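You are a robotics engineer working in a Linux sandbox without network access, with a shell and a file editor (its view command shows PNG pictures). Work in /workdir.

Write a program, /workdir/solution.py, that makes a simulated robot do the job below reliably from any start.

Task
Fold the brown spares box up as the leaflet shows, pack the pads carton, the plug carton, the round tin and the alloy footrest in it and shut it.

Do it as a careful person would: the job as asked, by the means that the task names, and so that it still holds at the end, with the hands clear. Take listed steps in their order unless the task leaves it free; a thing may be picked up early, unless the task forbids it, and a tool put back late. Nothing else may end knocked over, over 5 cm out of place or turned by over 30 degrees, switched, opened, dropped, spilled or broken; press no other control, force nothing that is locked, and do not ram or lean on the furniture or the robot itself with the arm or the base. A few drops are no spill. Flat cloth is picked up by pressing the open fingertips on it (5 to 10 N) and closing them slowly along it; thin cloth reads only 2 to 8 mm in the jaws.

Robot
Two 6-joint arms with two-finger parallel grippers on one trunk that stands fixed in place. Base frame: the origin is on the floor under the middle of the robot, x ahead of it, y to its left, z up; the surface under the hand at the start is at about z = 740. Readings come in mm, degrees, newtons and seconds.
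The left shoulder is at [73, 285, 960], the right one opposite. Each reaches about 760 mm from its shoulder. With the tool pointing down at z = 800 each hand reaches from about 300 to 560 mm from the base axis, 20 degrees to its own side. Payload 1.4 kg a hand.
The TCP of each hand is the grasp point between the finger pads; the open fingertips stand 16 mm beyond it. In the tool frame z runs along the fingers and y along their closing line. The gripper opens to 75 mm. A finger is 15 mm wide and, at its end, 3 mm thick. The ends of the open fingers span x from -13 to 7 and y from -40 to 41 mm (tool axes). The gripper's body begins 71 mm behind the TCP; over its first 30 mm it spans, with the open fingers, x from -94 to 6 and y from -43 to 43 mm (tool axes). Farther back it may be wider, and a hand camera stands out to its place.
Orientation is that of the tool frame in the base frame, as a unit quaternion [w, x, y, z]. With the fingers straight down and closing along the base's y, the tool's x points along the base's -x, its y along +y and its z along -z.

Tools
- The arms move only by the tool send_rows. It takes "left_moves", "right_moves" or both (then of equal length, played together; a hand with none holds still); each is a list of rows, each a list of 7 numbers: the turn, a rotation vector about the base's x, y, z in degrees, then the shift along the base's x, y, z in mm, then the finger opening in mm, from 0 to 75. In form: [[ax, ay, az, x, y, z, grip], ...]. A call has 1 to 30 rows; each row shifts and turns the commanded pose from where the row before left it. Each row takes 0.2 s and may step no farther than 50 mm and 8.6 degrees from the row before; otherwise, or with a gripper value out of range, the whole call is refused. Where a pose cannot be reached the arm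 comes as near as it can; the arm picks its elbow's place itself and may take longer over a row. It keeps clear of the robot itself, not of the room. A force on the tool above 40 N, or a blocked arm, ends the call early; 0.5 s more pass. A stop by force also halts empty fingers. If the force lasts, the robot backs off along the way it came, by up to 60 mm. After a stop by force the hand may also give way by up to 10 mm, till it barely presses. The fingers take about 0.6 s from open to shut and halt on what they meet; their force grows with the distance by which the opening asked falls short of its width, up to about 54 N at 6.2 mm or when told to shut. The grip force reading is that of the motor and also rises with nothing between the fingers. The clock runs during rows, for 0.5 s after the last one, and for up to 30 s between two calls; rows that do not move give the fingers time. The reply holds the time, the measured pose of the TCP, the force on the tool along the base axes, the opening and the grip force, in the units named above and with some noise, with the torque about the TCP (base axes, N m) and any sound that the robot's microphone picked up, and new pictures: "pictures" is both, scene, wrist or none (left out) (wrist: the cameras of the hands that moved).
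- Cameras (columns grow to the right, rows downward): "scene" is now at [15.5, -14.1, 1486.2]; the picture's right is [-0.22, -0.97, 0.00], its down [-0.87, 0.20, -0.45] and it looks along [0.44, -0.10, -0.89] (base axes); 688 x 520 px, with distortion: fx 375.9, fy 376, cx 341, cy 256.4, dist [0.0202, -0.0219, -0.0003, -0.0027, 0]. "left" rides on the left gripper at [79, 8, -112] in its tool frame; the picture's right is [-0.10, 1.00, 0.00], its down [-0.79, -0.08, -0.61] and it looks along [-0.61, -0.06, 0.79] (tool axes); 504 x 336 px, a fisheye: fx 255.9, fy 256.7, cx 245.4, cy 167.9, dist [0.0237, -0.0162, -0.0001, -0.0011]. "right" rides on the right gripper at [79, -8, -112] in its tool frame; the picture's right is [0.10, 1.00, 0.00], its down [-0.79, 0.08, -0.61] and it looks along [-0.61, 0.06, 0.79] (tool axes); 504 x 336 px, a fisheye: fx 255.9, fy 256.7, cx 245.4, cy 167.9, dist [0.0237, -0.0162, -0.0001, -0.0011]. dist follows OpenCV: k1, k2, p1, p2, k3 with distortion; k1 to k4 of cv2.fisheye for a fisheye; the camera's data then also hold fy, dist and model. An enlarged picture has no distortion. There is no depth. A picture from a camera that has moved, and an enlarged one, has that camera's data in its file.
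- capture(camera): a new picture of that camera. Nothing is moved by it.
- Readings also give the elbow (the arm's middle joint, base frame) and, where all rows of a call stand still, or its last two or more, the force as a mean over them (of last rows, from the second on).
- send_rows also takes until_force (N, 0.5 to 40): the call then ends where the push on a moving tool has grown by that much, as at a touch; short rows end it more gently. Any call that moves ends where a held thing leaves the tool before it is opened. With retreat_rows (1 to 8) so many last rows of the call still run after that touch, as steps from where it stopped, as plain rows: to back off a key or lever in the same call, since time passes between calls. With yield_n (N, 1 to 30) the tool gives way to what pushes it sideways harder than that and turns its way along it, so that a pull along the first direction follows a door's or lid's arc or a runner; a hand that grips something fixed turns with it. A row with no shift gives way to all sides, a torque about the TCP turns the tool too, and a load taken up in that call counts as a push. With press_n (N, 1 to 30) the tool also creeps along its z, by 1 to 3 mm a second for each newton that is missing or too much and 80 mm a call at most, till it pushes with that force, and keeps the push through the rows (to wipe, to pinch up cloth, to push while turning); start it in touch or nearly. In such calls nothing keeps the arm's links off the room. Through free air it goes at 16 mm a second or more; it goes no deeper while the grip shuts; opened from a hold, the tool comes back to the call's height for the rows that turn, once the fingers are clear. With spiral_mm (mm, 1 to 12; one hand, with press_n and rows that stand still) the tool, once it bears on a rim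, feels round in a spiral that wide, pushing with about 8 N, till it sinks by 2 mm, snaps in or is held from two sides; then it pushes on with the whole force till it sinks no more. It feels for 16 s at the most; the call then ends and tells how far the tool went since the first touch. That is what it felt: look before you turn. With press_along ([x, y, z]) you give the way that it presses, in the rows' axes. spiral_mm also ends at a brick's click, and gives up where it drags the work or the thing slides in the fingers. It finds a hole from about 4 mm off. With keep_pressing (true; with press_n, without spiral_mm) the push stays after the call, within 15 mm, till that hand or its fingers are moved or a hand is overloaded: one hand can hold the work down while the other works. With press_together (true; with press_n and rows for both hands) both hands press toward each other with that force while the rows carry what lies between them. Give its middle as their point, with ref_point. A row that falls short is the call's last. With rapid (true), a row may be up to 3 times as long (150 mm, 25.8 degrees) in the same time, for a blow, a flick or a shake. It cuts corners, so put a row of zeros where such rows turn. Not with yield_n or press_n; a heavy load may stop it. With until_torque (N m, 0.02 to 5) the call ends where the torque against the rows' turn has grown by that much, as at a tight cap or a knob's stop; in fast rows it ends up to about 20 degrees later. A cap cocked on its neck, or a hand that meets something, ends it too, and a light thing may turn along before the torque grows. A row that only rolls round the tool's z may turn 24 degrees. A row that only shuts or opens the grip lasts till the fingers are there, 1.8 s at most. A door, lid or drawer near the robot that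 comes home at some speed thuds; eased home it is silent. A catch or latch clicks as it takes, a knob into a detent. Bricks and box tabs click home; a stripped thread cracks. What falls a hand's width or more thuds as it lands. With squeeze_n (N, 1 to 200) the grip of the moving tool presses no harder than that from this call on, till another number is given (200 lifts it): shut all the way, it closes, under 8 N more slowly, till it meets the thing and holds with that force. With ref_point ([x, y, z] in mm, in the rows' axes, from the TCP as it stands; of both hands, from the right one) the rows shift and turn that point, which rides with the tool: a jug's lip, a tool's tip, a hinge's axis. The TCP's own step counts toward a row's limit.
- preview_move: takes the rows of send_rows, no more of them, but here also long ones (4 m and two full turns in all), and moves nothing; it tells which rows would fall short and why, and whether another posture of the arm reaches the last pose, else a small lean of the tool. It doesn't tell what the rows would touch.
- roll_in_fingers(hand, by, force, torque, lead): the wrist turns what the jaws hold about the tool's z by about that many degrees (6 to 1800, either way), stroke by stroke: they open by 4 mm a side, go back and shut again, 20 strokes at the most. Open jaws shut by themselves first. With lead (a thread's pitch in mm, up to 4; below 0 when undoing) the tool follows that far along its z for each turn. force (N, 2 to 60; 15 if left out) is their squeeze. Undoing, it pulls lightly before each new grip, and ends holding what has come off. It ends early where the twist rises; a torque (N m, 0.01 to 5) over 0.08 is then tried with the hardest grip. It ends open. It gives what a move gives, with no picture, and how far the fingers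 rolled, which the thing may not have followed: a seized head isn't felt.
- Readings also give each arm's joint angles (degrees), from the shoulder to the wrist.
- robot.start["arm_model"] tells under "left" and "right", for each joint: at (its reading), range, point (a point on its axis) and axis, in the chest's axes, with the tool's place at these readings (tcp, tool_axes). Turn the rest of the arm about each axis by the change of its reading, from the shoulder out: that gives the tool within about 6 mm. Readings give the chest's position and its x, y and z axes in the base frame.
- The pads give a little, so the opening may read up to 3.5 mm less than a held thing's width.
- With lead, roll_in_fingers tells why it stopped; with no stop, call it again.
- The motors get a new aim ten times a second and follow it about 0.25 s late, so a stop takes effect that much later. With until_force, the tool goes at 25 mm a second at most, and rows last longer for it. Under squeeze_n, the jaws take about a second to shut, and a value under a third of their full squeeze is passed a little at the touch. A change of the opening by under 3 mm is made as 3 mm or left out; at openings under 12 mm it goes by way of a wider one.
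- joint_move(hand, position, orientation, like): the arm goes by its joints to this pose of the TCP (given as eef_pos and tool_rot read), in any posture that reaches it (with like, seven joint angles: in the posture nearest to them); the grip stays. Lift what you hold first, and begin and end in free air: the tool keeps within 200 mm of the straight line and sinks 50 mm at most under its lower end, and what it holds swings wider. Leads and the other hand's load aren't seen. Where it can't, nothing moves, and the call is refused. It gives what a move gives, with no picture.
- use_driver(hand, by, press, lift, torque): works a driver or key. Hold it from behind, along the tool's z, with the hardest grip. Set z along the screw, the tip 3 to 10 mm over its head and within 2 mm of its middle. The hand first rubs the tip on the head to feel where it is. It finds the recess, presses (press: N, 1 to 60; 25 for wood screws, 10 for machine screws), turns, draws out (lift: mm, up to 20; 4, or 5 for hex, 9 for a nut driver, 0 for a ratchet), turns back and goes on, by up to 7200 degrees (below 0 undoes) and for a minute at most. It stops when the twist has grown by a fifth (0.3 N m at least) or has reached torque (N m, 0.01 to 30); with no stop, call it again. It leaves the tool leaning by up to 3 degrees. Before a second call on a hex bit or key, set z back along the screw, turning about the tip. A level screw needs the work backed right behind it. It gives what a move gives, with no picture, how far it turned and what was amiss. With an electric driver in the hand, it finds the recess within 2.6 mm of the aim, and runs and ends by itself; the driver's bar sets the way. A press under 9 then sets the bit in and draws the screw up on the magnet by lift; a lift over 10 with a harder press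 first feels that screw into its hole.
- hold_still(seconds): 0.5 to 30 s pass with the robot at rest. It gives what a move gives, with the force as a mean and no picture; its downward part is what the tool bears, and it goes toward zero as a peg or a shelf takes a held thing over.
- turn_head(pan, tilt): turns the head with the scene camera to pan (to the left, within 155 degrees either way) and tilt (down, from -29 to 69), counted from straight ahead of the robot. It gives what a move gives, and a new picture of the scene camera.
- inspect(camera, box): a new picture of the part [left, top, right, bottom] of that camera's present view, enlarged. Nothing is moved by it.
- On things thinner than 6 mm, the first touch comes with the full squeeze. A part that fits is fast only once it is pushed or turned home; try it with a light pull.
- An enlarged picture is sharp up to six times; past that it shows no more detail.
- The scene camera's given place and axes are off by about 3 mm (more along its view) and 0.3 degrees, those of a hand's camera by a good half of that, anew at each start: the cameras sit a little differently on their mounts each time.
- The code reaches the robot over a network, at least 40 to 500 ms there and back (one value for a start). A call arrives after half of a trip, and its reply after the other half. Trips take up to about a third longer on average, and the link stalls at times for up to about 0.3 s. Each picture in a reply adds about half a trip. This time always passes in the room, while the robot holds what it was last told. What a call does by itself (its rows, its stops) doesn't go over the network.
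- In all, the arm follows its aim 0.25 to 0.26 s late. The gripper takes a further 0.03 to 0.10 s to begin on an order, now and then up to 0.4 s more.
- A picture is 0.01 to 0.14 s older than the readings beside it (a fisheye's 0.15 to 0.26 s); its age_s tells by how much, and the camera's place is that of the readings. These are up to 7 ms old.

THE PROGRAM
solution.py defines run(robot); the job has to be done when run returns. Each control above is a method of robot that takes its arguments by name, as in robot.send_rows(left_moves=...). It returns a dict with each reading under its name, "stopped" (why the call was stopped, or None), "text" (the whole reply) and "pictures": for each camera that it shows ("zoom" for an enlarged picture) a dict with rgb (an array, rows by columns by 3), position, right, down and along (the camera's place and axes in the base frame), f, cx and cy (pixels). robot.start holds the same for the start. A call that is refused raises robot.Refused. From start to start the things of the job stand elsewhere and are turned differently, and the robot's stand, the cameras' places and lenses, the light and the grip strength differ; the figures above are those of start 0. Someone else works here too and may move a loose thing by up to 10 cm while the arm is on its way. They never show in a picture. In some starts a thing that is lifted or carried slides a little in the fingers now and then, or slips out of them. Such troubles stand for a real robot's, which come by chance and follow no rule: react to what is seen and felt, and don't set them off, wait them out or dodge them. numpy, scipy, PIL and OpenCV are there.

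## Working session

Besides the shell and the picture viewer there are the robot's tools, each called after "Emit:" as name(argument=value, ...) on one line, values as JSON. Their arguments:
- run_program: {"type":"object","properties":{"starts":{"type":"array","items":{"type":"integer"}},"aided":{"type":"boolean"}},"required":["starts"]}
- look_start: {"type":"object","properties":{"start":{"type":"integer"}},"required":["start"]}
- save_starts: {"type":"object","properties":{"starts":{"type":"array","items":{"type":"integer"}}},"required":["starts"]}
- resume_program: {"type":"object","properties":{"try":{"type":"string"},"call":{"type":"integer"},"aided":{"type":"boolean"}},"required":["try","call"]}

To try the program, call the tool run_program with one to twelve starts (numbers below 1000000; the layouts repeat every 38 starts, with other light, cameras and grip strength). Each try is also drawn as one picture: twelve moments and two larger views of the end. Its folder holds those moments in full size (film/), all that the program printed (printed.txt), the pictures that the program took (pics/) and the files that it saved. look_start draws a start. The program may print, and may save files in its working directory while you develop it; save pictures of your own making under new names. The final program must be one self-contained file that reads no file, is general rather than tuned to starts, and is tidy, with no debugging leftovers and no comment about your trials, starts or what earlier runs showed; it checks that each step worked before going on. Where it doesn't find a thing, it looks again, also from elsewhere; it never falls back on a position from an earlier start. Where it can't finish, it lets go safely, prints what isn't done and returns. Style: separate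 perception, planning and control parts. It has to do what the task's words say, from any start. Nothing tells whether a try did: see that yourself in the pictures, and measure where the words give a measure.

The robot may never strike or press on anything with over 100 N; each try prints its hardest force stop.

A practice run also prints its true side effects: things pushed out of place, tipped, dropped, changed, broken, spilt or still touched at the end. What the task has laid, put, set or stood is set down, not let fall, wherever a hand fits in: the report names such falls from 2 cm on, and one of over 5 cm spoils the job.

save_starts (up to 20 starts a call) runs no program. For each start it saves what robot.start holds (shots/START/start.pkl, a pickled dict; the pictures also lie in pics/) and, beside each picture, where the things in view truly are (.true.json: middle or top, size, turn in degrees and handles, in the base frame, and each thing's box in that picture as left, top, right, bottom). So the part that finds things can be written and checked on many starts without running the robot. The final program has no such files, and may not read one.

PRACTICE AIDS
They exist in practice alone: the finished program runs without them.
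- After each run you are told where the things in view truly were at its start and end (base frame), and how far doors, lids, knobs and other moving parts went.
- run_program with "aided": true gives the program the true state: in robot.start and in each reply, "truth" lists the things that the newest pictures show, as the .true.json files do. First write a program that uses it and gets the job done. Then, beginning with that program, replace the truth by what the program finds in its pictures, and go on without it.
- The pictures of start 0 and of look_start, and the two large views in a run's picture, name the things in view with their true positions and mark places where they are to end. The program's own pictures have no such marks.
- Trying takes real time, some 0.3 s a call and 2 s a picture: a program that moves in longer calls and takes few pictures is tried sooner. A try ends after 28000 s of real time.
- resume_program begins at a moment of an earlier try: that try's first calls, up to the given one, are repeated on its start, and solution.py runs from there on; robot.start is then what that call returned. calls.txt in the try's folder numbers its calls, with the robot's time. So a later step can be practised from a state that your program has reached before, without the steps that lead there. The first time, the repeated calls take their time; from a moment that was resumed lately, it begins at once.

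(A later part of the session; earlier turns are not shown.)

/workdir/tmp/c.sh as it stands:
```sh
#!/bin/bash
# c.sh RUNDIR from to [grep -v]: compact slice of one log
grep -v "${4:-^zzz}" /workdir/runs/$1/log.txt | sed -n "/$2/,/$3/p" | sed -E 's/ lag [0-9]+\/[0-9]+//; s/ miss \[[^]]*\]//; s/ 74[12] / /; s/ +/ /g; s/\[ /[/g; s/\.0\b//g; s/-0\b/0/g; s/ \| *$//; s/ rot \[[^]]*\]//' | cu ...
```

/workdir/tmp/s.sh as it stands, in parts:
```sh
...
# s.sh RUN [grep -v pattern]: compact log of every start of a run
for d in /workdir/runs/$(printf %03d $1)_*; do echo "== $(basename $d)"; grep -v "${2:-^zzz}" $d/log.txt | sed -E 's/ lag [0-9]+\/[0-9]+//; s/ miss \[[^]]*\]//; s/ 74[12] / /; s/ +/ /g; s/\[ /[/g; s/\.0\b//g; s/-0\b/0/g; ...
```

```bash
cd /workdir && cat lib/i_pack.py lib/j_job.py exp/common.py exp/full.py; cat tmp/dev.py tmp/pics.py
```

```text
# ======================================================================
# The job: finding, moving and packing the things
# ======================================================================

SEARCH_AREA = (175, 760), (-500, 150)
SEARCH_POSES = [hand(yaw, (yaw, 15), (x, y, TABLE_Z + 130))
                for x, y, yaw in ((330, -200, 90), (330, -380, 90), (330, -150, -90), (400, -300, 0), (400, -100, 0))]


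class Packer(Worker):
    """Handles the four things, all with the right hand."""

    def seek(self, *names):
        """Find the things from the head or, failing that, with the wrist camera from several places."""
        self.park()
        missing = list(names)
        for pose in [None] + SEARCH_POSES:
            if pose is None:
                view = self.eyes.zoom(np.array(corners(*SEARCH_AREA, (TABLE_Z,)), float), 12)
            elif self.right.margin(pose) > 2:
                self.travel(self.right, pose, 75)
                view = self.eyes.wrist(self.right)
            for name in list(missing):
                thing = self.eyes.find(view, KINDS[name], *SEARCH_AREA, [t for n, t in self.things.items() if n not in missing])
                if thing:
                    self.things[name] = thing
                    missing.remove(name)
            if not missing:
                return
        raise Failure("the %s is not to be seen" % missing[0])

    def still_there(self, thing):
        """Look from the hand whether the thing lies where it should; note where it does lie."""
        name = thing.kind.name
        found = self.eyes.spot(self.right, thing, self.others(name))
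        if found:
            self.things[name] = found
        else:
            self.seek(name)
        return bool(found) and found.off(thing) < 18

    def rake(self, name):
        """Draw a thing that lies too far off nearer with the shut fingers."""
        arm = self.right
        pose, _ = rake_pose(arm, self.things[name], self.obstacles(arm, name))
        self.travel(arm, drawn_back(pose, HOVER), 75)
        if self.still_there(self.things[name]):
            pose, way = rake_pose(arm, self.things[name], self.obstacles(arm, name))
            end, push = frame(pos=way * 110) @ pose, 1.5 * way - 3 * Z
            self.rig.move(arm, Step(raised(pose, 28), 0, wait=0.8), pose, Step(pose, push=push), Step(end, push=push),
                          raised(end, 50), speed=60)
            tell(self.rig, " raked " + name, arm)  # dev
            self.seek(name)

    def carry(self, thing, grasp, opening, target):
        """Take the thing from under the hand, carry it and set it down. Returns whether it stayed in the jaws."""
        arm, pose, end, width = self.right, thing.pose @ grasp, raised(target.pose @ grasp, -1), thing.kind.size[1]
        way = carry_way(arm, grasp, thing, target, self.obstacles(arm, thing.kind.name))
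        if way is None or arm.margin(pose) < 0:
            return False
        stop = self.rig.move(arm, Step(drawn_back(pose, 35), opening), pose, Step(pose, wait=0.4), speed=70)
        tell(self.rig, " down", arm, thing.pose)  # dev
        stop = stop or self.rig.move(arm, Step(pose, 0, wait=0.6), Step(pose, wait=0.8), squeeze_n=18)
        tell(self.rig, " got", arm, thing.pose)  # dev
        if not stop and width - 6 < arm.opening < width + 8:
            stop = self.rig.move(arm, *way, speed=140) or self.rig.move(arm, end, Step(end, wait=0.4), speed=60)
            tell(self.rig, " set", arm, target.pose)  # dev
        held = not stop and width - 6 < arm.opening < width + 8
        self.release(arm, held or arm.opening < 10)
        return held

    def release(self, arm, down=True):
        """Open the jaws a little and draw them back; a thing that is not yet down is lowered till it rests."""
        if not down:
            self.rig.move(arm, raised(arm.goal, TABLE_Z + 5 - arm.point(TIP)[2]), speed=50, until_force=8.0)
        pose = arm.goal
        self.rig.move(arm, Step(pose, min(75.0, arm.opening + 11)), Step(pose, wait=0.6), drawn_back(pose, HOVER), speed=90,
                      squeeze_n=200)
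        self.rig.move(arm, Step(arm.goal, 75, wait=0.6))

    def transfer(self, name, targets, steepest=np.inf):
        """One try at moving a thing to one of the targets. Returns how far off it then lies; None if there is no way."""
        arm = self.right
        plan = plan_transfer(arm, self.things[name], targets, self.obstacles(arm, name), steepest)
        if plan is None:
            return None
        thing, grasp, opening, target = plan
        log("transfer", name, thing.place[:2].round(), round(thing.yaw), "grasp", rotvec(grasp[:3, :3] @ DOWN).round(), round(grasp[0, 3]), opening, "to", target.place[:2].round(), round(target.yaw))  # dev
        self.travel(arm, drawn_back(thing.pose @ grasp, HOVER), 75)
        if not self.still_there(thing):
            return np.inf
        if self.carry(self.things[name], grasp, opening, target):
            self.still_there(target)
        else:
            self.seek(name)
        return self.things[name].off(target)

    def park_thing(self, name):
        """Set a thing down out of the way. Returns whether there was a way to take it."""
        places = parking_places(self.right, self.things[name], self.bench, self.others(name))
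        return self.transfer(name, places) is not None

    def clear_bench(self):
        """Move the things that lie where the blank is to be folded; those nearest to the hand go first."""
        for _ in range(14):
            names = sorted((n for n, thing in self.things.items() if not out_of_the_way(self.right, thing, self.bench, 510)),
                           key=lambda n: np.linalg.norm(self.things[n].place - self.right.kin.base))
            if not names:
                return
            if not any(self.park_thing(name) for name in names):
                self.rake(names[-1])
        raise Failure("the bench cannot be cleared")

    def packed(self, name):
        return self.box.holds(self.things[name].hull())

    def pack(self, name):
        """Put a thing in its place in the box; one that ends a little off is set right once."""
        arm, corrected = self.right, False
        for _ in range(7):
            if not self.packed(name):
                self.travel(arm, self.box.pose @ hand(90, (90, 10), (0, 10, 90)), 75)
                self.look(arm)
            off = self.transfer(name, packing_places(self.box, KINDS[name]), 30)
            log("pack", name, "off", off and round(off, 1), apply(inverse(self.box.pose), self.things[name].place).round())  # dev
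            if self.packed(name):
                if off is None or off < 7 or corrected:
                    return
                corrected = True
            elif off is None and not self.park_thing(name):
                self.rake(name)
        raise Failure("the %s is not in the box" % name)


# ======================================================================
# The job: its steps in order, each with its check
# ======================================================================

LOCKED = dict(front=90.0, top=90.0, inner=90.0, near=89.0, far=89.0, near_front=90.0, far_front=90.0)
SHUT = dict(back=90.0, lid=90.0, flap=90.0, near_back=90.0, far_back=90.0, near_wing=90.0, far_wing=90.0)


class Job(Folder, Packer):
    """The whole job. Each step can be begun again after a failure."""

    def steps(self):
        """The inner wall's crease is worked first: once the sides stand, the hand has no room for that."""
        return [("find the blank and the things", self.look_round),
                ("clear the bench", self.clear_bench),
                ("lay the blank out", self.lay_out),
                ("work the inner wall's crease", partial(self.crease, "inner", 0, -X, (368, 150), bend=0, least=32)),
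                ("fold the far side up", partial(self.stand_up, "far", 35, (-10, -110), 28, 81.0)),
                ("fold the near side up", partial(self.stand_up, "near", 32, (-10, -110), 15, 81.0)),
                ("turn the ears in", self.fold_ears),
                ("roll the front wall and lock it", self.fold_front),
                ("fold the lid's flap up", partial(self.crease, "flap", 0, -X, (380, -90), bend=25, least=48, room=30)),
                ("fold the lid's far wing up", partial(self.stand_up, "far_wing", 235, (-25, 138), 22, 94.0)),
                ("fold the lid's near wing up", partial(self.stand_up, "near_wing", 235, (-25, 138), 22, 94.0)),
                ("raise the back wall", self.fold_back),
                *[("pack the " + name, partial(self.pack, name)) for name in KINDS],
                ("shut the lid", self.close)]

    def look_round(self):
        self.take_stock()
        self.seek(*KINDS)
        self.survey(self.right)

    def lay_out(self):
        self.park(self.right)
        self.survey(self.left)
        self.bring(385, 125, 110)
        self.park(self.left)
        self.survey(self.right, 2)
        self.bring(375, 125, 40, yaw=5)

    def fold_ears(self):
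        self.seek(*KINDS)
        self.clear_bench()
        self.bring(375, 14, 15, yaw=2)
        self.tuck_ears(self.left, ("near_back", "far_back"), (-10, -105))
        self.tuck_ears(self.right, ("far_front", "near_front"), (-10, 112))

    def fold_front(self):
        before = self.box
        if before["top"] < 75:
            self.bring(372, 22, 20, yaw=2, room=55)
            before = self.box
            self.roll_front()
        self.expect(**LOCKED)
        if not self.as_expected(20):
            self.eyes.box = before.changed(front=45.0, top=35.0, inner=68.0)
            self.review(front=(0, 90), top=(0, 70), inner=(30, 90))
            raise Failure("the front wall has not locked")
        self.press_home()

    def fold_back(self):
        self.bring(385, -90, 25)
        if self.box["back"] < 25:
            self.raise_back()
        self.review(back=(0, 70))
        if self.box["back"] < 25:
            raise Failure("the back wall does not stay up")

    def close(self):
        self.review(back=(10, 80), lid=(0, 70))
        self.travel(self.left, self.box.pose @ hand(0, (-90, 25), (60, 40, 170)), 0)
        self.look(self.left)
        self.park(self.left)
        self.travel(self.right, self.box.pose @ hand(0, (90, 25), (0, -110, 100)), 0)
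        self.look(self.right)
        before = self.box
        self.shut_lid()
        self.expect(**SHUT)
        if not self.as_expected(8):
            self.eyes.box = before.changed(back=50.0, lid=35.0)
            self.review(back=(20, 90), lid=(0, 90))
            raise Failure("the lid does not stay shut")

    def as_expected(self, most):
        """Whether no more than so many square centimetres of card stand out beyond the outline that the box should have."""
        good = self.review()
        log("   overhang %.1f" % overhang(self.eyes.zoom(box_points(self.box), 60), self.box))  # dev
        return good and overhang(self.eyes.zoom(box_points(self.box), 60), self.box) < most

    def let_go(self):
        """Free both hands and take them clear of the work."""
        self.holder = None
        for arm in self.rig.arms:
            if distance(arm.goal, PARK[arm.name])[0] > 30:
                self.rig.hold_measured([arm], 4)
                if arm.opening > 14 and arm.squeeze > 8 and arm.grip < 5:
                    self.release(arm, False)
                grip = min(75.0, arm.opening + 12) if arm.opening > 1 else 0
                self.rig.move(arm, Step(arm.goal, grip, wait=0.6), raised(arm.goal, max(0.0, TABLE_Z + 90 - arm.point(TIP)[2])),
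                              speed=80, squeeze_n=200)
        self.park()

    def attempt(self, step, tries=3):
        """Do a step; after a failure let go, look again and begin it anew. Returns whether it is done."""
        for n in range(tries):
            try:
                if n:
                    self.let_go()
                    if self.box:
                        self.review() or self.review(**self.eyes.doubtful({}))
                step()
                return True
            except (Failure, self.rig.robot.Refused) as trouble:
                print("Trouble:", trouble)
                log("TROUBLE", trouble)  # dev
        return False


def run(robot):
    job = Job(robot)
    steps = job.steps()
    while steps and job.attempt(steps[0][1]):
        steps.pop(0)
    job.attempt(job.let_go)
    print("Not done: " + "; ".join(name for name, _ in steps) if steps else "The box is folded, packed and shut.")


# ---------------------------------------------------------------- development helpers
import json, time
np.set_printoptions(linewidth=220, suppress=True, precision=1)
LOGF = open('log.txt', 'w')
SHORT = {'left side':'near','right side':'far','left front ear':'near_front','right front ear':'far_front','left back ear':'near_back','right back ear':'far_back','front wall':'front','wall top':'top','inner wall':'inner','back wall':'back','lid':'lid','lid flap':'flap','left lid wing':'near_wing','right lid wing':'far_wing'}
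def log(*a):
    LOGF.write(' '.join(str(x) for x in a) + '\n'); LOGF.flush()
ITEMS = {'pads carton': 'pads', 'plug carton': 'plug', 'round tin': 'tin', 'alloy footrest': 'rest'}
def truth_of(reply):
    t = reply.get('truth') or []
    if isinstance(t, dict): t = t.get('things', [])
    out = {}
    for x in t:
        n = x['name']
        if n == 'brown spares box': out['box'] = (*x['centre'], x['yaw'], x['tilt'])
        elif n in ITEMS: out[ITEMS[n]] = (*x['centre'], x['yaw'], x['tilt'])
        elif n[17:] in SHORT: out[SHORT[n[17:]]] = x['now']
    return out
LAST = {}
TRUTH = {}
def tell(rig, tag, arm=None, ref=None, at=(1.5, 0, 16)):
    s = f"[{rig.reply.get('t')}] {tag}"
    if arm is not None and arm.name + '_moment' in rig.reply:
        dq = arm.kin.solve(arm.aim)[0] - arm.q; J = arm.kin.jacobian(arm.q)
        tau = -(np.degrees(J[:3].T @ arm.force) / 1000 + J[3:].T @ vec(*rig.reply[arm.name + '_moment']))
        with open('joints.txt', 'a') as f: f.write('%-22s dq %s tau %s lead %s trim %s\n' % (tag, dq.round(1), np.array2string(tau, precision=2), arm.lead.round(1), arm.trim.round(1)))
    if arm is not None:
        ref = inverse(ref) if ref is not None else np.eye(4)
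        tip = apply(ref @ arm.pose, at)
        s += f" {arm.name[0]} g {arm.opening} gF {rig.reply.get(arm.name + '_finger_force'):.0f} tip {tip.round()} off {(tip - apply(ref @ arm.goal, at)).round()} rot {rotvec(arm.pose[:3, :3] @ arm.goal[:3, :3].T).round()} F {arm.force.round()} lag %.0f/%.0f" % distance(arm.aim, arm.kin.forward(arm.q))
    T = truth_of(rig.reply); TRUTH.update(T)
    new = {k: v for k, v in T.items() if np.abs(np.subtract(v, LAST.get(k, 0))).max() > (2.01 if k in ITEMS.values() else 1.5)}; LAST.update(new)
    text = rig.reply.get('text') or ''
    if rig.reply.get('stopped') or tag.strip()[:4] in ('palm', 'home', 'shut'):
        with open('stops.txt', 'a') as f: f.write(tag + '\n' + text[:2500] + '\n')
    log(s.replace('. ', ' ').replace('.]', ']').replace('  ', ' '), '|', ' '.join(f'{k}={v:.0f}' if np.ndim(v) == 0 else (k if k != 'box' else '') + '(%d %d %d %d %d)' % v for k, v in new.items()), (rig.reply.get('stopped') or '').split(' (the read')[0].split('; the comm')[0].replace('stopped in ', 'STOP ').replace('the force on the tool passed its limit at', 'F').replace('the arm was ', ''))
def seen(eyes, arm, ok, names=()):
    b = eyes.box; T = TRUTH; t = T.get('box', (0,) * 5)
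    log('   look', arm.name[0] if arm else 'HEAD', ok, '#%d' % getattr(eyes.robot, 'calls', 0), 'n', eyes.fit.count, 'sup %.2f' % eyes.fit.support, 'box %.0f %.0f %.1f (%d %d %d)' % (b['x'], b['y'], b['yaw'], t[0], t[1], t[3]), ' '.join('%s %.0f(%.0f)' % (k, b[k], T.get(k, 0)) for k in PANELS if k in names or abs(b[k] - T.get(k, b[k])) > 12))

import pickle, base64, io, zlib, os
class Counted:
    def __init__(self, robot, calls=0): self._r, self.calls, self.start, self.Refused = robot, calls, robot.start, robot.Refused
    def __getattr__(self, name):
        f = getattr(self._r, name)
        def g(*a, **k):
            self.calls += 1
            r = f(*a, **k)
            for line in (r.get('text') or '').split('\n'):
                if any(w in line.lower() for w in ('sound', 'click', 'thud', 'heard', 'micro')): log('   SOUND', line[:120])
            return r
        return g
def _flat(o, seen):
    if isinstance(o, Counted): return ('@robot',)
    if type(o).__name__ in ('function', 'Fit'): return None
    if isinstance(o, np.ndarray): return None if o.size > 50000 else o
    if globals().get(type(o).__name__) is type(o):
        if id(o) in seen: return ('@ref', id(o))
        seen.add(id(o)); return ('@obj', id(o), type(o).__name__, _flat(o.__dict__, seen))
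    if isinstance(o, dict): return {k: _flat(v, seen) for k, v in o.items()}
    if isinstance(o, (list, tuple)): return type(o)(_flat(v, seen) for v in o)
    return o
def _unflat(o, seen, robot):
    if isinstance(o, tuple) and o and isinstance(o[0], str) and o[0][:1] == '@':
        if o[0] == '@robot': return robot
        if o[0] == '@ref': return seen[o[1]]
        x = seen[o[1]] = object.__new__(globals()[o[2]]); x.__dict__.update(_unflat(o[3], seen, robot)); return x
    if isinstance(o, dict): return {k: _unflat(v, seen, robot) for k, v in o.items()}
    if isinstance(o, (list, tuple)): return type(o)(_unflat(v, seen, robot) for v in o)
    return o
def checkpoint(name, job):
    robot = job.rig.robot
    open(f'ck_{name}_{robot.calls}.pkl', 'wb').write(pickle.dumps((robot.calls, _flat(job, set())))); log('CHECKPOINT', name, robot.calls)
def restore(robot):
    robot = Counted(robot)
    saved = [pickle.loads(zlib.decompress(base64.b64decode(c))) for c in CK]
    saved = [(calls, _unflat(job, {}, robot)) for calls, job in saved]
    robot.calls, job = min(saved, key=lambda s: abs(s[1].rig.reply['t'] - robot.start.get('t', s[1].rig.reply['t'])) + np.abs(np.subtract(s[1].rig.reply.get('left_eef_pos', 0), robot.start.get('left_eef_pos', 0))).sum())
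    log('restored', robot.calls, job.rig.reply['t'], robot.start.get('t'))
    job.rig.take(robot.capture(camera='scene'))
    return job
CK = None
def peek(job, cam, point, half=22):
    """zoom of a wrist camera round a world point"""
    v = View(dict(job.rig.robot.start['pictures'][cam.name])) if cam.name in job.rig.robot.start.get('pictures', {}) else None
    c = apply(inverse(cam.pose @ cam.mount), point); r = np.hypot(*c[:2]); t = np.arctan2(r, c[2])
    px = vec(250, 168) + 256 * t * c[:2] / r
    job.rig.robot.inspect(camera=cam.name, box=[int(np.clip(px[0] - 1.5 * half, 0, 503 - 3 * half)), int(np.clip(px[1] - half, 0, 335 - 2 * half)), int(np.clip(px[0] + 1.5 * half, 3 * half, 503)), int(np.clip(px[1] + half, 2 * half, 335))])

def sync(job, *names):
    T = {}
    for x in job.rig.take(job.rig.robot.capture(camera='scene')).get('truth') or []:
        if x['name'][17:] in SHORT: T[SHORT[x['name'][17:]]] = x['now']
    job.eyes.box = job.box.changed(**{n: T[n] for n in names if n in T}); log('sync', {n: round(T[n]) for n in names if n in T})

def dev_run(robot, last=99):
    import traceback
    job = restore(robot) if CK and robot.start.get("t", 0) > 1 else Job(Counted(robot))
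    steps = job.steps()
    while getattr(job, 'stage', 0) < min(last, len(steps)):
        name, step = steps[getattr(job, 'stage', 0)]; log('STEP', name, job.rig.reply.get('t'))
        if not job.attempt(step): log('GAVE UP', name); break
        job.stage = getattr(job, 'stage', 0) + 1; checkpoint(str(job.stage), job)
    job.attempt(job.let_go); tell(job.rig, 'end')
    return job
def run(robot):
    dev_run(robot)
import sys,glob,json,pickle,os
sys.path.insert(0,'/workdir/tmp')
from mont import mont
for f in sorted(glob.glob('/workdir/lib/[a-j]_*.py')): exec(compile(open(f).read(),f,'exec'))
np.set_printoptions(linewidth=200,suppress=True,precision=1)
TRUTH={}; log=print; truth_of=lambda r:{}; tell=seen=lambda *a,**k:None
def loadview(base):
    c=json.load(open(base+'.json')); c['rgb']=cv2.imread(base+'.png')[...,::-1].copy(); return View(c)
def startof(s): return pickle.load(open(f'/workdir/shots/{s%38}/start.pkl','rb'))
def truthof(s):
    T={}
    for c in ('scene','left','right'):
        for t in json.load(open(f'/workdir/shots/{s%38}/pics/000_{c}.true.json'))['things']: T[t['name']]=t
    return T
class Stub:
    def __init__(s,n): s.start=startof(n); s.calls=0
def jobof(n): return Job(Stub(n))
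def _unflat(o, seen, robot):
    if isinstance(o, tuple) and o and isinstance(o[0], str) and o[0][:1] == '@':
        if o[0] == '@robot': return robot
        if o[0] == '@ref': return seen[o[1]]
        x = seen[o[1]] = object.__new__(globals()[o[2]]); x.__dict__.update(_unflat(o[3], seen, robot)); return x
    if isinstance(o, dict): return {k: _unflat(v, seen, robot) for k, v in o.items()}
    if isinstance(o, (list, tuple)): return type(o)(_unflat(v, seen, robot) for v in o)
    return o
def ckof(path): return _unflat(pickle.load(open(path,'rb'))[1],{},None)
def draw(view,box,cam=None,fit=None,k=1.0,col=(0,255,0)):
    im=cv2.resize(view.rgb[...,::-1].copy(),None,fx=k,fy=k,interpolation=cv2.INTER_CUBIC)
    fr=box.frames()
    for n,p in PANELS.items():
        o=p.outline; pts=np.concatenate([np.linspace(a,b,8) for a,b in zip(o,np.roll(o,-1,0))])
        uv=(view.project(apply(fr[n],np.c_[pts,np.full(len(pts),CARD)]),cam)+0.5)*k-0.5
        cv2.polylines(im,[np.round(np.clip(uv,-5e3,5e3)*8).astype(np.int32)],True,col,1,cv2.LINE_AA,3)
    if fit is not None and fit.count:
        for p,g in zip(fit.pixels,fit.good): cv2.circle(im,tuple(int(x) for x in (p+0.5)*k),1,(255,255,0) if g else (0,0,255),-1)
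    return im
import sys,glob; sys.path.insert(0,'/workdir/tmp')
from mont import mont
import cv2,numpy as np
run=glob.glob(f'/workdir/runs/{int(sys.argv[1].split("_")[0]):03d}_*{sys.argv[1].partition("_")[2]}')[0]; pat=sys.argv[2].split(','); cols=int(sys.argv[3]) if len(sys.argv)>3 else 3; w=int(sys.argv[4]) if len(sys.argv)>4 else 440
fs=sorted({f for p in pat for f in glob.glob(f'{run}/pics/*{p}*.png')})
ims=[]
for f in fs:
    i=cv2.imread(f); i=(255*(i/255.)**0.8).astype(np.uint8); ims.append(cv2.resize(i,None,fx=w/i.shape[1],fy=w/i.shape[1],interpolation=cv2.INTER_AREA))
mont(ims,cols,'/workdir/tmp/o.png',labels=[f.split('/')[-1][:-4] for f in fs]); print(len(fs))
```

```bash
cd /workdir && tmp/c.sh 056_start23 "STEP shut" "TROUBLE" ; ls runs/056_start23/pics | tail -20; tmp/c.sh 056_start0 "STEP fold the near side" "GAVE UP" | head -70
```

```text
STEP shut the lid 1557.7
 look HEAD True #618 n 220 sup 0.81 box 382 -79 2 (387 -80 2) back 35(34) lid 1(4)
 look l True #620 n 124 sup 0.92 box 386 -80 2.1 (387 -80 2) 
 look r True #623 n 154 sup 0.94 box 382 -83 2.1 (387 -80 2) 
[1592.2] hold r g 0 gF 43 tip [-4 -70 53] off [-4 2 -4] F [-5 -2 13]
[1598.3] half l g 0 gF 43 tip [-58 -1 97] off [1 -1 -5] F [-8 6 2] | lid=56 back=91 
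[1604.3] follow [0 0 0] l g 0 gF 43 tip [1 23 79] off [1 5 -5] F [-9 7 1] | lid=70 
[1605.6] follow [0 -1 0] l g 0 gF 44 tip [1 22 80] off [1 4 -4] F [-7 8 1]
[1605.6] low l g 0 gF 44 tip [-67 -1 81] off [4 -1 -5] F [-7 8 1]
[1608.8] flap r g 0 gF 42 tip [23 -1 62] off [1 -1 -2] F [6 -1 -2]
[1610.4] flap r g 0 gF 43 tip [7 -1 62] off [-1 -1 -2] F [7 -2 -3]
[1612] flap r g 0 gF 43 tip [0 -2 61] off [3 -2 -3] F [2 -4 -3] | flap=71 
[1613.7] flap r g 0 gF 43 tip [-6 -1 59] off [8 -1 -5] F [-4 -6 -2] | lid=68 flap=81 
[1615.3] follow [0 0 0] r g 0 gF 42 tip [-1 -82 58] off [-1 -7 -5] F [-3 -6 -3] | flap=83 
[1616.9] follow [0 1 1] r g 0 gF 43 tip [-2 -80 58] off [-1 -5 -5] F [-4 -6 -4] | flap=86 
[1616.9] flap r g 0 gF 43 tip [-9 -2 59] off [5 -2 -5] F [-4 -6 -4]
[1619.8] in 71 l g 0 gF 43 tip [-67 -1 83] off [7 -1 5] F [-6 8 8] | flap=88 
[1621.4] in 76 l g 0 gF 43 tip [-67 -1 83] off [9 -1 11] F [4 4 14]
[1623] in 81 l g 0 gF 42 tip [-68 -1 80] off [9 -1 15] F [-1 6 15] | flap=75 
[1624.9] out r g 0 gF 43 tip [32 -1 70] off [0 0 0] F [0 -1 2] | lid=86 flap=39 STOP row 5 (left hand): F 40 N
[1626.5] home 7 l g 0 gF 0 tip [-74 -2 58] off [2 -2 3] F [3 0 12] | flap=24 
[1628.8] home 7 l g 0 gF 0 tip [-116 -2 58] off [14 -2 2] F [-5 8 12] | (389 -122 2 0) pads(385 -88 753 91 0) plug(437 -117 753 90 0) tin(378 -156 753 -61 0) rest(332 -11
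[1630.4] home 12 l g 0 gF 0 tip [-116 -2 56] off [14 -2 1] F [1 3 16] | lid=88 flap=14 
[1633.2] shut | flap=36 lid=84 
 look HEAD True #655 n 112 sup 0.72 box 384 -124 1.5 (389 -122 1) flap 90(36)
 overhang 136
 look HEAD True #659 n 151 sup 0.68 box 384 -123 1.5 (389 -122 1) back 52(90) lid 44(84) flap 62(36)
TROUBLE the lid does not stay shut
715_scene.json
715_scene.png
716_zoom.json
716_zoom.png
717_scene.json
717_scene.png
718_zoom.json
718_zoom.png
719_scene.json
719_scene.png
720_zoom.json
720_zoom.png
721_scene.json
721_scene.png
722_zoom.json
722_zoom.png
723_scene.json
723_scene.png
724_zoom.json
724_zoom.png
STEP fold the near side up 427.1
[439.2] drag [[-6, 5, 0]] | (389 119 6 0) 
[441.6] dragged
 look l True #200 n 103 sup 0.84 box 393 117 5.6 (389 119 6) 
 look l True #202 n 142 sup 0.95 box 393 119 5.7 (389 119 6) 
[451.1] shut l g 56.6 gF 14 tip [-5 -2 -3] off [5 -2 -6] F [-4 -1 20] | (384 119 6 0) 
[454.4] lever 42 52 l g 31.5 gF 0 tip [4 -2 -6] off [-1 -2 -16] F [-2 1 14] | near=5 
[459.7] near | (387 121 6 0) 
 look l True #210 n 141 sup 0.93 box 391 124 6.1 (387 121 6) near 5(5)
[467.6] shut l g 55.4 gF 15 tip [-4 -3 -3] off [6 -3 -6] F [-6 -1 20] | (381 120 6 0) 
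[470.8] lever 42 52 l g 33 gF 0 tip [4 -3 -6] off [0 -3 -15] F [0 -1 15] | (379 119 5 0) near=8 
[476.1] near
 look l True #218 n 140 sup 0.93 box 384 123 5.7 (380 120 5) near 9(8)
[482.6] shut l g 49.1 gF 15 tip [0 -2 -2] off [6 -2 -5] F [-5 0 11] | (377 119 5 0) 
[486] lever 46 51 l g 47.9 gF 16 tip [0 -3 -6] off [2 -3 -10] F [-2 1 16] | near=59 
[491.5] near | near=26 
 look l True #226 n 139 sup 0.93 box 382 123 5.5 (377 119 5) near 24(26)
[498.6] shut l g 45.6 gF 13 tip [-1 -3 -3] off [5 -3 -5] F [-4 -2 16] | (373 119 5 0) 
[502] lever 48 46 l g 36.2 gF 14 tip [-1 -3 -1] off [-1 -3 -7] F [1 -1 17] | near=86 
[507.5] near | (376 120 5 0) near=41 
 look l True #234 n 128 sup 0.91 box 384 123 5.7 (376 120 5) near 32(41)
 look l True #236 n 163 sup 0.88 box 380 121 5.3 (376 120 5) 
OUT OF REACH ["row 6 (row 6: the arm would meet the robot's body; short by 1 mm and 0 degrees)"]
[517.5] shut l g 38.1 gF 2 tip [-4 -5 -1] off [2 -5 -4] F [-3 3 11]
[519.9] pinch l g 2.2 gF 41 tip [-2 -4 -2] off [2 -4 -4] F [-5 1 12] | (372 117 6 0) near=90 
[524.2] bent 54 l g 4.4 gF 52 tip [-12 -5 11] off [-6 -5 9] F [-8 0 20] | (382 117 751 5 6) near=131 near_back=-2 far=81 
[529.7] near | (385 118 7 0) near=70 far=84 
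 look l True #246 n 143 sup 0.83 box 388 118 6.4 (385 118 7) near 66(70)
[540.6] hold r g 0 gF 40 tip [-17 -104 -1] off [-7 6 -3] F [-1 -6 23]
[543.4] over l g 0 gF 37 tip [-37 -1 30] off [-3 -1 1] F [-2 1 8] | near=137 near_front=-2 
[545.4] pressed l g 0 gF 37 tip [-43 -3 25] off [-5 -3 1] F [-4 -1 15] | near=144 near_front=-15 near_back=-15 
[550.8] near | near=80 near_front=-3 near_back=-3 
 look l True #258 n 103 sup 0.73 box 389 119 6.7 (385 118 6) near 72(80)
CHECKPOINT 6 258
STEP turn the ears in 552.4
 find pads carton 0.81 [336. -288.] 90
 find plug carton 0.73 [275. -396.] -91
 find round tin 0.71 [364. -384.] 0
 find alloy footrest 0.68 [273. -300.] 89
transfer pads carton [336. -288.] 90 grasp [0. 0. 0.] 2 70 to [340. -292.] 90
 find pads carton 0.81 [336. -290.] 90
[589.9] down r g 69.5 gF 0 tip [0 1 3] off [0 1 -2] F [0 2 3]
[593.5] got r g 47.9 gF 17 tip [0 0 3] off [0 0 -2] F [-3 0 3]
[598.2] set r g 47.9 gF 17 tip [1 0 3] off [1 0 -1] F [0 1 3] | pads(337 -291 751 90 0) 
 find pads carton 0.81 [336. -292.] 90
[617.6] drag [[3, -6, 0]] | (372 43 4 0) pads(333 -292 750 90 0) 
[619.3] drag [[-1, 0, 0]] | (375 39 4 0) 
[621.7] dragged
 look l True #278 n 93 sup 0.78 box 383 36 3.9 (375 39 4) 
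[628.4] drag [[3, 1, 0]] | (366 20 3 0) 
[630.8] dragged
 look l True #284 n 87 sup 0.75 box 371 18 3.2 (366 20 3) 
[642] hold r g 0 gF 40 tip [-13 -100 1] off [-3 4 -2] F [0 -4 24]
 stance (-1, -14) 17
 look l True #290 n 69 sup 0.85 box 368 18 2.6 (366 20 3) 
[649.5] got near_back l g 2 gF 54 tip [-92 119 32] off [0 0 -2] F [-2 1 2] | near_back=13 near=84 
[656] turned near_back l g 2 gF 54 tip [-76 53 35] off [2 2 0] F [2 -2 2] | near_back=151 
[662] left near_back | near_back=77 near=80 
[669.3] swept near_back l g 26.2 gF 0 tip [-94 45 34] off [2 -3 1] F [-2 6 1] | near_back=157 near=72 
[671.7] flat near_back l g 8.3 gF 22 tip [-91 47 34] off [9 -1 2] F [4 0 0] | near_back=172 near=85 
[673.7] left near_back | near_back=95 near=66 
 stance (1, 0) 36
 look l True #301 n 114 sup 0.88 box 366 22 3.6 (365 21 4) 
[680.4] got far_back l g 2 gF 54 tip [91 118 31] off [2 -1 -3] F [5 -3 3] | far_back=12 
[686.9] turned far_back l g 2 gF 54 tip [77 54 35] off [0 3 -1] F [9 -3 1] | far_back=149 
[692.9] left far_back | (364 21 4 0) far_back=75 
[699] swept far_back l g 26.2 gF 0 tip [92 49 36] off [-1 1 3] F [-8 4 2] | far_back=151 far=82 
[701.4] flat far_back l g 7.5 gF 35 tip [95 50 36] off [-1 2 3] F [-8 2 2] | far_back=172 far=89 
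[703.9] left far_back | far_back=94 far=84 
[715.7] hold l g 0 gF 41 tip [-14 113 -6] off [-4 1 -9] F [-1 5 22]
```

```bash
cd /workdir && tmp/c.sh 056_start0 "hold l g 0 gF 41 tip .-14 113" "GAVE UP" | head -32; for s in 1 3 11 12 23 24 28; do echo == $s; grep -E "pressed l|\] near \||swept near_back|flat near_back|left near_back|got near_front|left near_front" runs/056_start$s/log.txt | sed -E 's/ lag [0-9]+\/[0-9]+//; s/ rot \[[^]]*\]//; s/ +/ /g' | tail -n +2 | cut -c1-150 | tail -12; done
```

```text
== 1
[562.0] near | (385 121 741 -3 0) near=38 
[584.2] near | (392 123 741 -2 0) near=69 
[600.0] pressed l g 0.0 gF 40 tip [-40 -3 25] off [-2 -3 1] F [-5 -1 16] | near=144 near_front=-16 near_back=-16 
[605.2] near | near=80 near_front=-4 near_back=-4 
[693.0] left near_back | near_back=76 near=81 
[699.9] swept near_back l g 26.1 gF 0 tip [-92 46 33] off [ 3 -2 1] F [-3 4 1] | near_back=157 near=74 
[702.3] flat near_back l g 8.2 gF 28 tip [-89 47 34] off [10 -1 1] F [ 3 -2 0] | near_back=172 near=86 
[704.3] left near_back | near_back=95 near=67 
[772.8] got near_front r g 2.0 gF 54 tip [ -91 -121 33] off [ 5 -1 -0] F [-1 -3 5] | (376 24 741 0 0) near_front=11 near=84 
[785.9] left near_front | near_front=76 near=81 
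[1115.4] pressed l g 0.0 gF 38 tip [-45 1 0] off [-14 1 -20] F [ 5 0 21] | far_wing=172 
[1232.4] pressed l g 0.0 gF 42 tip [-42 -3 3] off [-11 -3 -17] F [-12 1 24] | near_wing=172 
== 3
[731.3] got near_front r g 0.0 gF 39 tip [ -89 -120 33] off [ 2 -0 -1] F [-1 1 3] | 
[733.3] left near_front | 
[739.4] got near_front r g 0.0 gF 39 tip [ -90 -120 33] off [ 1 -1 -1] F [ 0 -2 2] | 
[741.5] left near_front | 
[746.8] got near_front r g 0.0 gF 37 tip [ -91 -120 33] off [ 1 -1 -1] F [-1 -1 2] | (377 31 741 4 0) 
[748.8] left near_front | 
[800.5] got near_front r g 0.0 gF 39 tip [ -90 -119 32] off [ 1 0 -1] F [ 2 -0 3] | 
[802.6] left near_front | 
[808.0] got near_front r g 0.0 gF 39 tip [ -89 -119 33] off [ 2 -0 -1] F [-0 -0 3] | 
[810.2] left near_front | 
[815.7] got near_front r g 0.0 gF 39 tip [ -89 -119 33] off [ 2 0 -1] F [-0 0 1] | 
[817.7] left near_front | 
== 11
[766.4] got near_front r g 0.0 gF 39 tip [ -98 -120 33] off [ 0 -1 -0] F [-1 -2 3] | 
[768.4] left near_front | 
[773.4] got near_front r g 0.0 gF 39 tip [ -94 -118 34] off [4 1 1] F [-0 -0 3] | 
[775.4] left near_front | 
[781.2] got near_front r g 0.0 gF 41 tip [ -99 -119 32] off [-0 0 -1] F [-3 -0 2] | 
[783.3] left near_front | 
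[834.3] got near_front r g 0.0 gF 41 tip [ -97 -119 33] off [ 1 0 -0] F [-1 -0 3] | 
[836.3] left near_front | 
[841.2] got near_front r g 0.0 gF 40 tip [ -96 -119 33] off [2 1 0] F [-1 0 2] | 
[843.2] left near_front | (371 25 741 1 0) 
[848.4] got near_front r g 0.0 gF 42 tip [ -97 -118 33] off [1 1 0] F [ 1 -1 3] | 
[850.1] left near_front | 
== 12
[551.1] near | (390 121 741 4 0) near=41 
[573.0] near | (398 122 741 5 0) near=70 far=84 
[588.0] pressed l g 0.0 gF 38 tip [-39 -3 26] off [-1 -3 3] F [-4 -1 16] | near=144 near_front=-15 near_back=-15 
[593.3] near | near=80 near_front=-3 near_back=-3 
[678.3] left near_back | near_back=76 near=80 
[685.2] swept near_back l g 26.0 gF 1 tip [-93 44 34] off [ 3 -4 2] F [-3 4 2] | near_back=159 near=75 
[687.6] flat near_back l g 8.7 gF 28 tip [-90 45 34] off [ 9 -3 1] F [ 5 -3 1] | near_back=172 near=87 
[689.7] left near_back | near_back=96 near=67 
[865.1] got near_front r g 2.2 gF 57 tip [ -93 -117 34] off [3 2 1] F [1 0 2] | (369 23 742 1 0) near_front=12 near=84 
[878.1] left near_front | near_front=76 near=81 
[1227.7] pressed l g 0.0 gF 42 tip [-44 0 2] off [-14 0 -18] F [ 9 -2 22] | far_wing=172 
[1390.4] pressed l g 0.0 gF 42 tip [-38 -1 4] off [ -7 -1 -16] F [-12 2 24] | near_wing=172 
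== 23
[510.6] near | near=50 
[537.1] near | (393 123 741 -3 0) near=69 
[555.7] pressed l g 0.0 gF 44 tip [-34 -2 26] off [ 4 -2 3] F [-5 -2 17] | near=146 near_front=-19 near_back=-19 
[562.6] near | near=82 near_front=-6 near_back=-6 
[653.1] left near_back | near_back=76 
[660.7] swept near_back l g 26.0 gF 0 tip [-93 48 34] off [1 1 2] F [-3 5 1] | near_back=160 near=75 
[663.5] flat near_back l g 8.4 gF 30 tip [-89 48 34] off [8 0 1] F [ 6 -2 -1] | near_back=172 near=86 
[665.9] left near_back | near_back=98 near=69 
[746.1] got near_front r g 2.1 gF 58 tip [ -90 -118 34] off [ 3 1 -0] F [-1 -3 4] | (382 19 742 2 0) near_front=12 near=84 
[759.8] left near_front | near_front=76 
[1240.1] pressed l g 0.0 gF 44 tip [-34 0 7] off [ -4 0 -13] F [ 6 0 22] | far_wing=172 
[1375.4] pressed l g 0.0 gF 44 tip [-37 -3 9] off [ -6 -3 -11] F [-10 -2 23] | near_wing=172 
== 24
[564.2] near | (411 131 741 5 0) near=70 
[580.6] pressed l g 0.0 gF 41 tip [-35 -4 26] off [ 3 -4 2] F [-5 -2 17] | near=145 near_front=-17 near_back=-18 
[586.5] near | near=81 near_front=-6 near_back=-6 
[674.5] left near_back | near_back=76 near=82 
[681.5] swept near_back l g 26.1 gF 1 tip [-93 45 34] off [ 3 -3 2] F [-4 5 2] | (371 23 742 0 0) near_back=159 near=75 
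[684.1] flat near_back l g 9.1 gF 24 tip [-90 47 34] off [ 8 -1 1] F [ 5 -3 0] | near_back=172 near=86 
[686.2] left near_back | near_back=96 near=69 
[740.2] swept near_back l g 25.9 gF 0 tip [-91 43 33] off [ 3 -4 1] F [-3 4 2] | near_back=159 near=76 
[742.7] flat near_back l g 8.8 gF 28 tip [-89 45 33] off [ 8 -2 1] F [ 6 -4 -1] | near_back=172 near=87 
[744.8] left near_back | near_back=100 near=69 
[871.6] got near_front r g 1.9 gF 54 tip [ -93 -118 32] off [ 3 1 -1] F [ 0 -1 2] | (365 21 742 -2 0) near_front=12 near=84 
[884.8] left near_front | near_front=76 near=82 
== 28
[856.8] got near_front r g 0.0 gF 41 tip [ -90 -120 32] off [-0 -1 -2] F [-0 0 2] | 
[858.8] left near_front | 
[864.4] got near_front r g 0.0 gF 37 tip [ -89 -120 32] off [ 0 -1 -2] F [-1 -0 3] | 
[866.4] left near_front | 
[871.8] got near_front r g 0.0 gF 38 tip [ -90 -120 33] off [-0 -1 -1] F [-0 0 2] | 
[873.8] left near_front | 
[926.3] got near_front r g 0.0 gF 41 tip [ -90 -120 32] off [-1 -1 -2] F [0 1 2] | 
[928.5] left near_front | 
[934.1] got near_front r g 0.0 gF 39 tip [ -90 -119 33] off [-1 -0 -1] F [0 0 2] | 
[936.3] left near_front | 
[941.9] got near_front r g 0.0 gF 41 tip [ -88 -118 34] off [1 1 0] F [-1 -0 3] | 
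[943.9] left near_front | 
```

```bash
cd /workdir && tmp/c.sh 056_start3 "STEP turn the ears" "GAVE UP" "find" | sed -n '3,40p'; echo; tmp/c.sh 056_start9 "STEP clear" "GAVE UP" | head -30; echo;  tmp/c.sh 056_start17 "STEP find" "GAVE UP" | head -50
```

```text
[529.7] drag [[0, -2, 0]] | (381 54 4 0) 
[532.1] dragged
 weak look 0.50 n 57
 look l True #226 n 83 sup 0.74 box 377 47 3.9 (381 54 4) far 66(81)
[541.8] drag [[4, -5, 0]] | (376 34 3 0) 
[543.7] drag [[1, -1, 0]] | (380 30 3 0) 
[546.1] dragged
 weak look 0.63 n 82
 look l True #233 n 81 sup 0.72 box 379 24 3.2 (380 30 3) 
[559.3] hold r g 0 gF 37 tip [-15 -101 4] off [-5 4 1] F [1 -5 24]
 stance (-1, 0) 18
 look l True #239 n 80 sup 0.78 box 381 24 2.9 (380 31 3) 
[567.4] got near_back l g 2 gF 51 tip [-89 119 31] off [1 -1 -2] F [1 -1 1] | (378 31 4 0) near_back=13 near=84 
[574] turned near_back l g 2 gF 52 tip [-78 52 33] off [-1 1 -3] F [1 -1 2] | (379 33 3 0) near_back=151 
[580] left near_back | near_back=76 near=80 
[586.9] swept near_back l g 26.2 gF 0 tip [-92 45 34] off [2 -2 1] F [-4 5 2] | near_back=158 
[589.4] flat near_back l g 8.8 gF 31 tip [-92 46 34] off [5 -1 2] F [4 -2 -2] | near_back=172 near=88 
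[591.4] left near_back | near_back=95 near=70 
 stance (1, 0) 37
 look l True #250 n 108 sup 0.86 box 377 28 3.4 (379 33 3) 
[597.9] got far_back l g 2.2 gF 51 tip [91 117 34] off [0 -2 0] F [-3 0 2] | far_back=12 far=84 
[604.6] turned far_back l g 2.4 gF 52 tip [76 57 36] off [-2 6 1] F [7 0 0] | far_back=140 
[610.3] left far_back | far_back=74 
[616.4] swept far_back l g 25.7 gF 0 tip [93 46 36] off [-2 -2 3] F [-9 4 2] | far_back=159 far=75 
[618.8] flat far_back l g 8.8 gF 28 tip [91 47 35] off [-6 0 3] F [-8 1 2] | far_back=172 far=88 
[620.9] left far_back | far_back=95 far=82 
[632.9] hold l g 0 gF 40 tip [-11 110 1] off [-1 -2 -2] F [1 5 22]
 stance (1, 14) 17
 look r True #267 n 204 sup 0.88 box 375 25 4.3 (378 34 4) 
[640.7] got far_front r g 2.2 gF 51 tip [87 -119 33] off [-2 0 -1] F [0 -1 3] | far_front=12 
[647.3] turned far_front r g 2.2 gF 50 tip [76 -51 34] off [-2 1 -1] F [-6 -5 1] | (377 33 4 0) far_front=150 far=84 
[653.4] left far_front | far_front=75 
 stance (-1, -14) 23
 look r True #274 n 123 sup 0.92 box 376 28 4 (377 32 4) 
[661.7] got near_front r g 0 gF 36 tip [-94 -118 32] off [-3 1 -2] F [-2 -1 3] | near=62 
[663.9] left near_front
 look r True #279 n 124 sup 0.98 box 376 29 3.9 (377 32 4) near 76(62) near_front 6(-4)
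[669.7] got near_front r g 0 gF 37 tip [-89 -118 34] off [3 1 0] F [-1 -1 2]

STEP clear the bench 40.1
transfer alloy footrest [266. -332.] 44 grasp [0. 0. 0.] 2 42 to [280. -304.] 90
 find alloy footrest 0.71 [266. -332.] 42
[48.2] down r g 42.2 gF 0 tip [0 0 3] off [0 0 -2] F [-1 1 2] | (323 225 34 0) pads(515 -135 750 49 0) plug(357 -74 750 -63 0) tin(190 -83 750 75 0) rest(267 -331 750 43 
[51.8] got r g 20 gF 15 tip [0 0 2] off [0 0 -3] F [1 1 2]
[56.4] set r g 20 gF 16 tip [-1 0 2] off [-1 0 -2] F [1 -1 3] | rest(279 -302 750 91 0) 
 find alloy footrest 0.57 [274. -304.] 89
transfer round tin [191. -85.] 45 grasp [0. 12. 0.] 3 70 to [340. -304.] 90
 find round tin 0.55 [186. -88.] 0
 find round tin 0.46 [191. -85.] 0
transfer round tin [191. -85.] 45 grasp [0. 12. 0.] 3 70 to [340. -304.] 90
OUT OF REACH ["row 14 (row 14: the arm would meet the robot's body; short by 3 mm and 1 degrees)"]
TROUBLE the right arm was stopped on its way
 look HEAD True #32 n 288 sup 1.00 box 322 222 34.3 (323 225 34) 
transfer round tin [191. -85.] 45 grasp [0. 12. 0.] 3 70 to [340. -304.] 90
OUT OF REACH ["row 14 (row 14: the arm would meet the robot's body; short by 4 mm and 1 degrees)"]
TROUBLE the right arm was stopped on its way
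 look HEAD True #39 n 288 sup 1.00 box 322 222 34.4 (323 225 34) 
transfer round tin [191. -85.] 45 grasp [0. 12. 0.] 3 70 to [340. -304.] 90
 find round tin 0.58 [188. -86.] 0
OUT OF REACH ["row 1 (row 1: the arm would meet the robot's body; short by 5 mm and 1 degrees)"]
[103.3] down r g 74.7 gF 0 tip [15 2 57] off [0 0 0] F [1 0 -4] | rest(275 -303 750 91 0) 
[103.3] got r g 74.7 gF 0 tip [15 2 57] off [0 0 0] F [1 0 -4]
OUT OF REACH ["row 6 (row 6: the arm would meet the robot's body; short by 7 mm and 1 degrees)"]
 find round tin 0.46 [191. -85.] 0
transfer round tin [191. -85.] 45 grasp [0. 12. 0.] 3 70 to [340. -304.] 90
 find round tin 0.57 [188. -89.] 0
OUT OF REACH ["row 1 (row 1: the arm would meet the robot's body; short by 5 mm and 1 degrees)"]
[121.4] down r g 74.7 gF 0 tip [19 4 56] off [0 0 0] F [0 0 -5]
[121.4] got r g 74.7 gF 0 tip [19 4 56] off [0 0 0] F [0 0 -5]

STEP find the blank and the things 0
bench (np.float64(249), np.float64(-445)) leaflet [[770, -64], [718, 352]]
 find pads carton 0.75 [470. -52.] -71
 find plug carton 0.79 [430. -214.] -10
 find round tin 0.61 [339. -182.] 0
 find alloy footrest 0.68 [565. -192.] -24
 look r True #6 n 313 sup 0.98 box 473 207 -29 (477 208 -29) 
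 look r True #8 n 297 sup 0.99 box 473 207 -29 (477 208 -29) 
 look r True #10 n 202 sup 0.99 box 473 207 -29 (477 208 -29) 
 look r True #12 n 272 sup 1.00 box 473 207 -29 (477 208 -29) 
CHECKPOINT 1 12
STEP clear the bench 39
transfer round tin [339. -182.] 45 grasp [0. 0. 0.] 2 70 to [292. -304.] 90
 find round tin 0.58 [336. -184.] 0
[45.1] down r g 70 gF 0 tip [2 0 5] off [2 0 0] F [-2 0 3] | (477 208 -29 0) pads(471 -54 750 -72 0) plug(433 -215 750 -10 0) tin(332 -263 750 -27 0) rest(565 -193 750 -2
[51.2] got r g 0 gF 32 tip [0 0 3] off [0 0 -2] F [-2 0 2]
 find round tin 0.62 [330. -262.] 0
transfer round tin [330. -262.] 45 grasp [0. 0. 0.] 2 70 to [292. -304.] 90
 find round tin 0.53 [328. -263.] 0
[65] down r g 70 gF 0 tip [1 2 3] off [1 2 -2] F [-1 0 3]
[68.5] got r g 49.2 gF 15 tip [1 2 3] off [1 2 -2] F [-1 0 4] | tin(329 -260 750 -27 0) 
[73.2] set r g 49.2 gF 14 tip [2 -1 4] off [2 -1 0] F [0 1 6] | tin(296 -302 750 18 1) 
 find round tin 0.51 [284. -302.] 0
transfer round tin [284. -302.] 405 grasp [0. 0. 0.] 2 70 to [292. -304.] 90
 find round tin 0.52 [283. -301.] 0
[84] down r g 69.6 gF 0 tip [0 2 4] off [0 2 -1] F [1 -2 2] | tin(287 -302 750 18 0) 
[87.5] got r g 47.9 gF 16 tip [0 2 3] off [0 2 -2] F [1 0 4] | tin(285 -299 750 16 0) 
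[92.3] set r g 47.9 gF 16 tip [0 -1 4] off [0 -1 0] F [1 0 5] | tin(296 -303 750 61 0) 
 find round tin 0.53 [282. -302.] 0
transfer round tin [282. -302.] 405 grasp [0. 0. 0.] 2 70 to [292. -304.] 90
 find round tin 0.58 [285. -304.] 0
[103] down r g 69.6 gF 0 tip [1 0 4] off [1 0 -1] F [0 1 2] | tin(287 -303 750 58 0) 
[106.7] got r g 49.2 gF 14 tip [-1 1 2] off [-1 1 -3] F [0 1 4]
[111.5] set r g 49.2 gF 15 tip [0 -2 3] off [0 -1 -1] F [1 -1 5] | tin(296 -303 750 103 1) 
 find round tin 0.56 [286. -302.] 0
transfer round tin [286. -302.] 405 grasp [0. 0. 0.] 2 70 to [292. -304.] 90
 find round tin 0.56 [286. -304.] 0
[122.3] down r g 70 gF 0 tip [0 1 2] off [0 1 -3] F [1 1 2] | tin(288 -303 750 101 0) 
[125.8] got r g 48.2 gF 14 tip [0 1 2] off [0 1 -3] F [2 1 2]
[130.7] set r g 48.2 gF 15 tip [0 1 3] off [0 1 -1] F [0 0 2] | tin(293 -303 750 147 0) 
 find round tin 0.56 [282. -302.] 0
transfer round tin [282. -302.] 405 grasp [0. 0. 0.] 2 70 to [292. -304.] 90
 find round tin 0.52 [282. -306.] 0
[140.6] down r g 69.6 gF 0 tip [0 1 4] off [0 1 -1] F [-2 2 2] | tin(287 -304 750 147 0) 
[144.2] got r g 49.2 gF 14 tip [0 1 4] off [0 1 -1] F [2 1 2]
[148.9] set r g 49.2 gF 14 tip [0 -1 4] off [0 -1 0] F [-2 -1 5] | tin(296 -301 750 -168 1) 
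 find round tin 0.61 [285. -301.] 0
transfer round tin [285. -301.] 405 grasp [0. 0. 0.] 2 70 to [292. -304.] 90
 find round tin 0.55 [287. -302.] 0
[159.9] down r g 70 gF 0 tip [0 1 4] off [0 1 -1] F [-1 2 3] | tin(288 -301 750 -170 0) 
```

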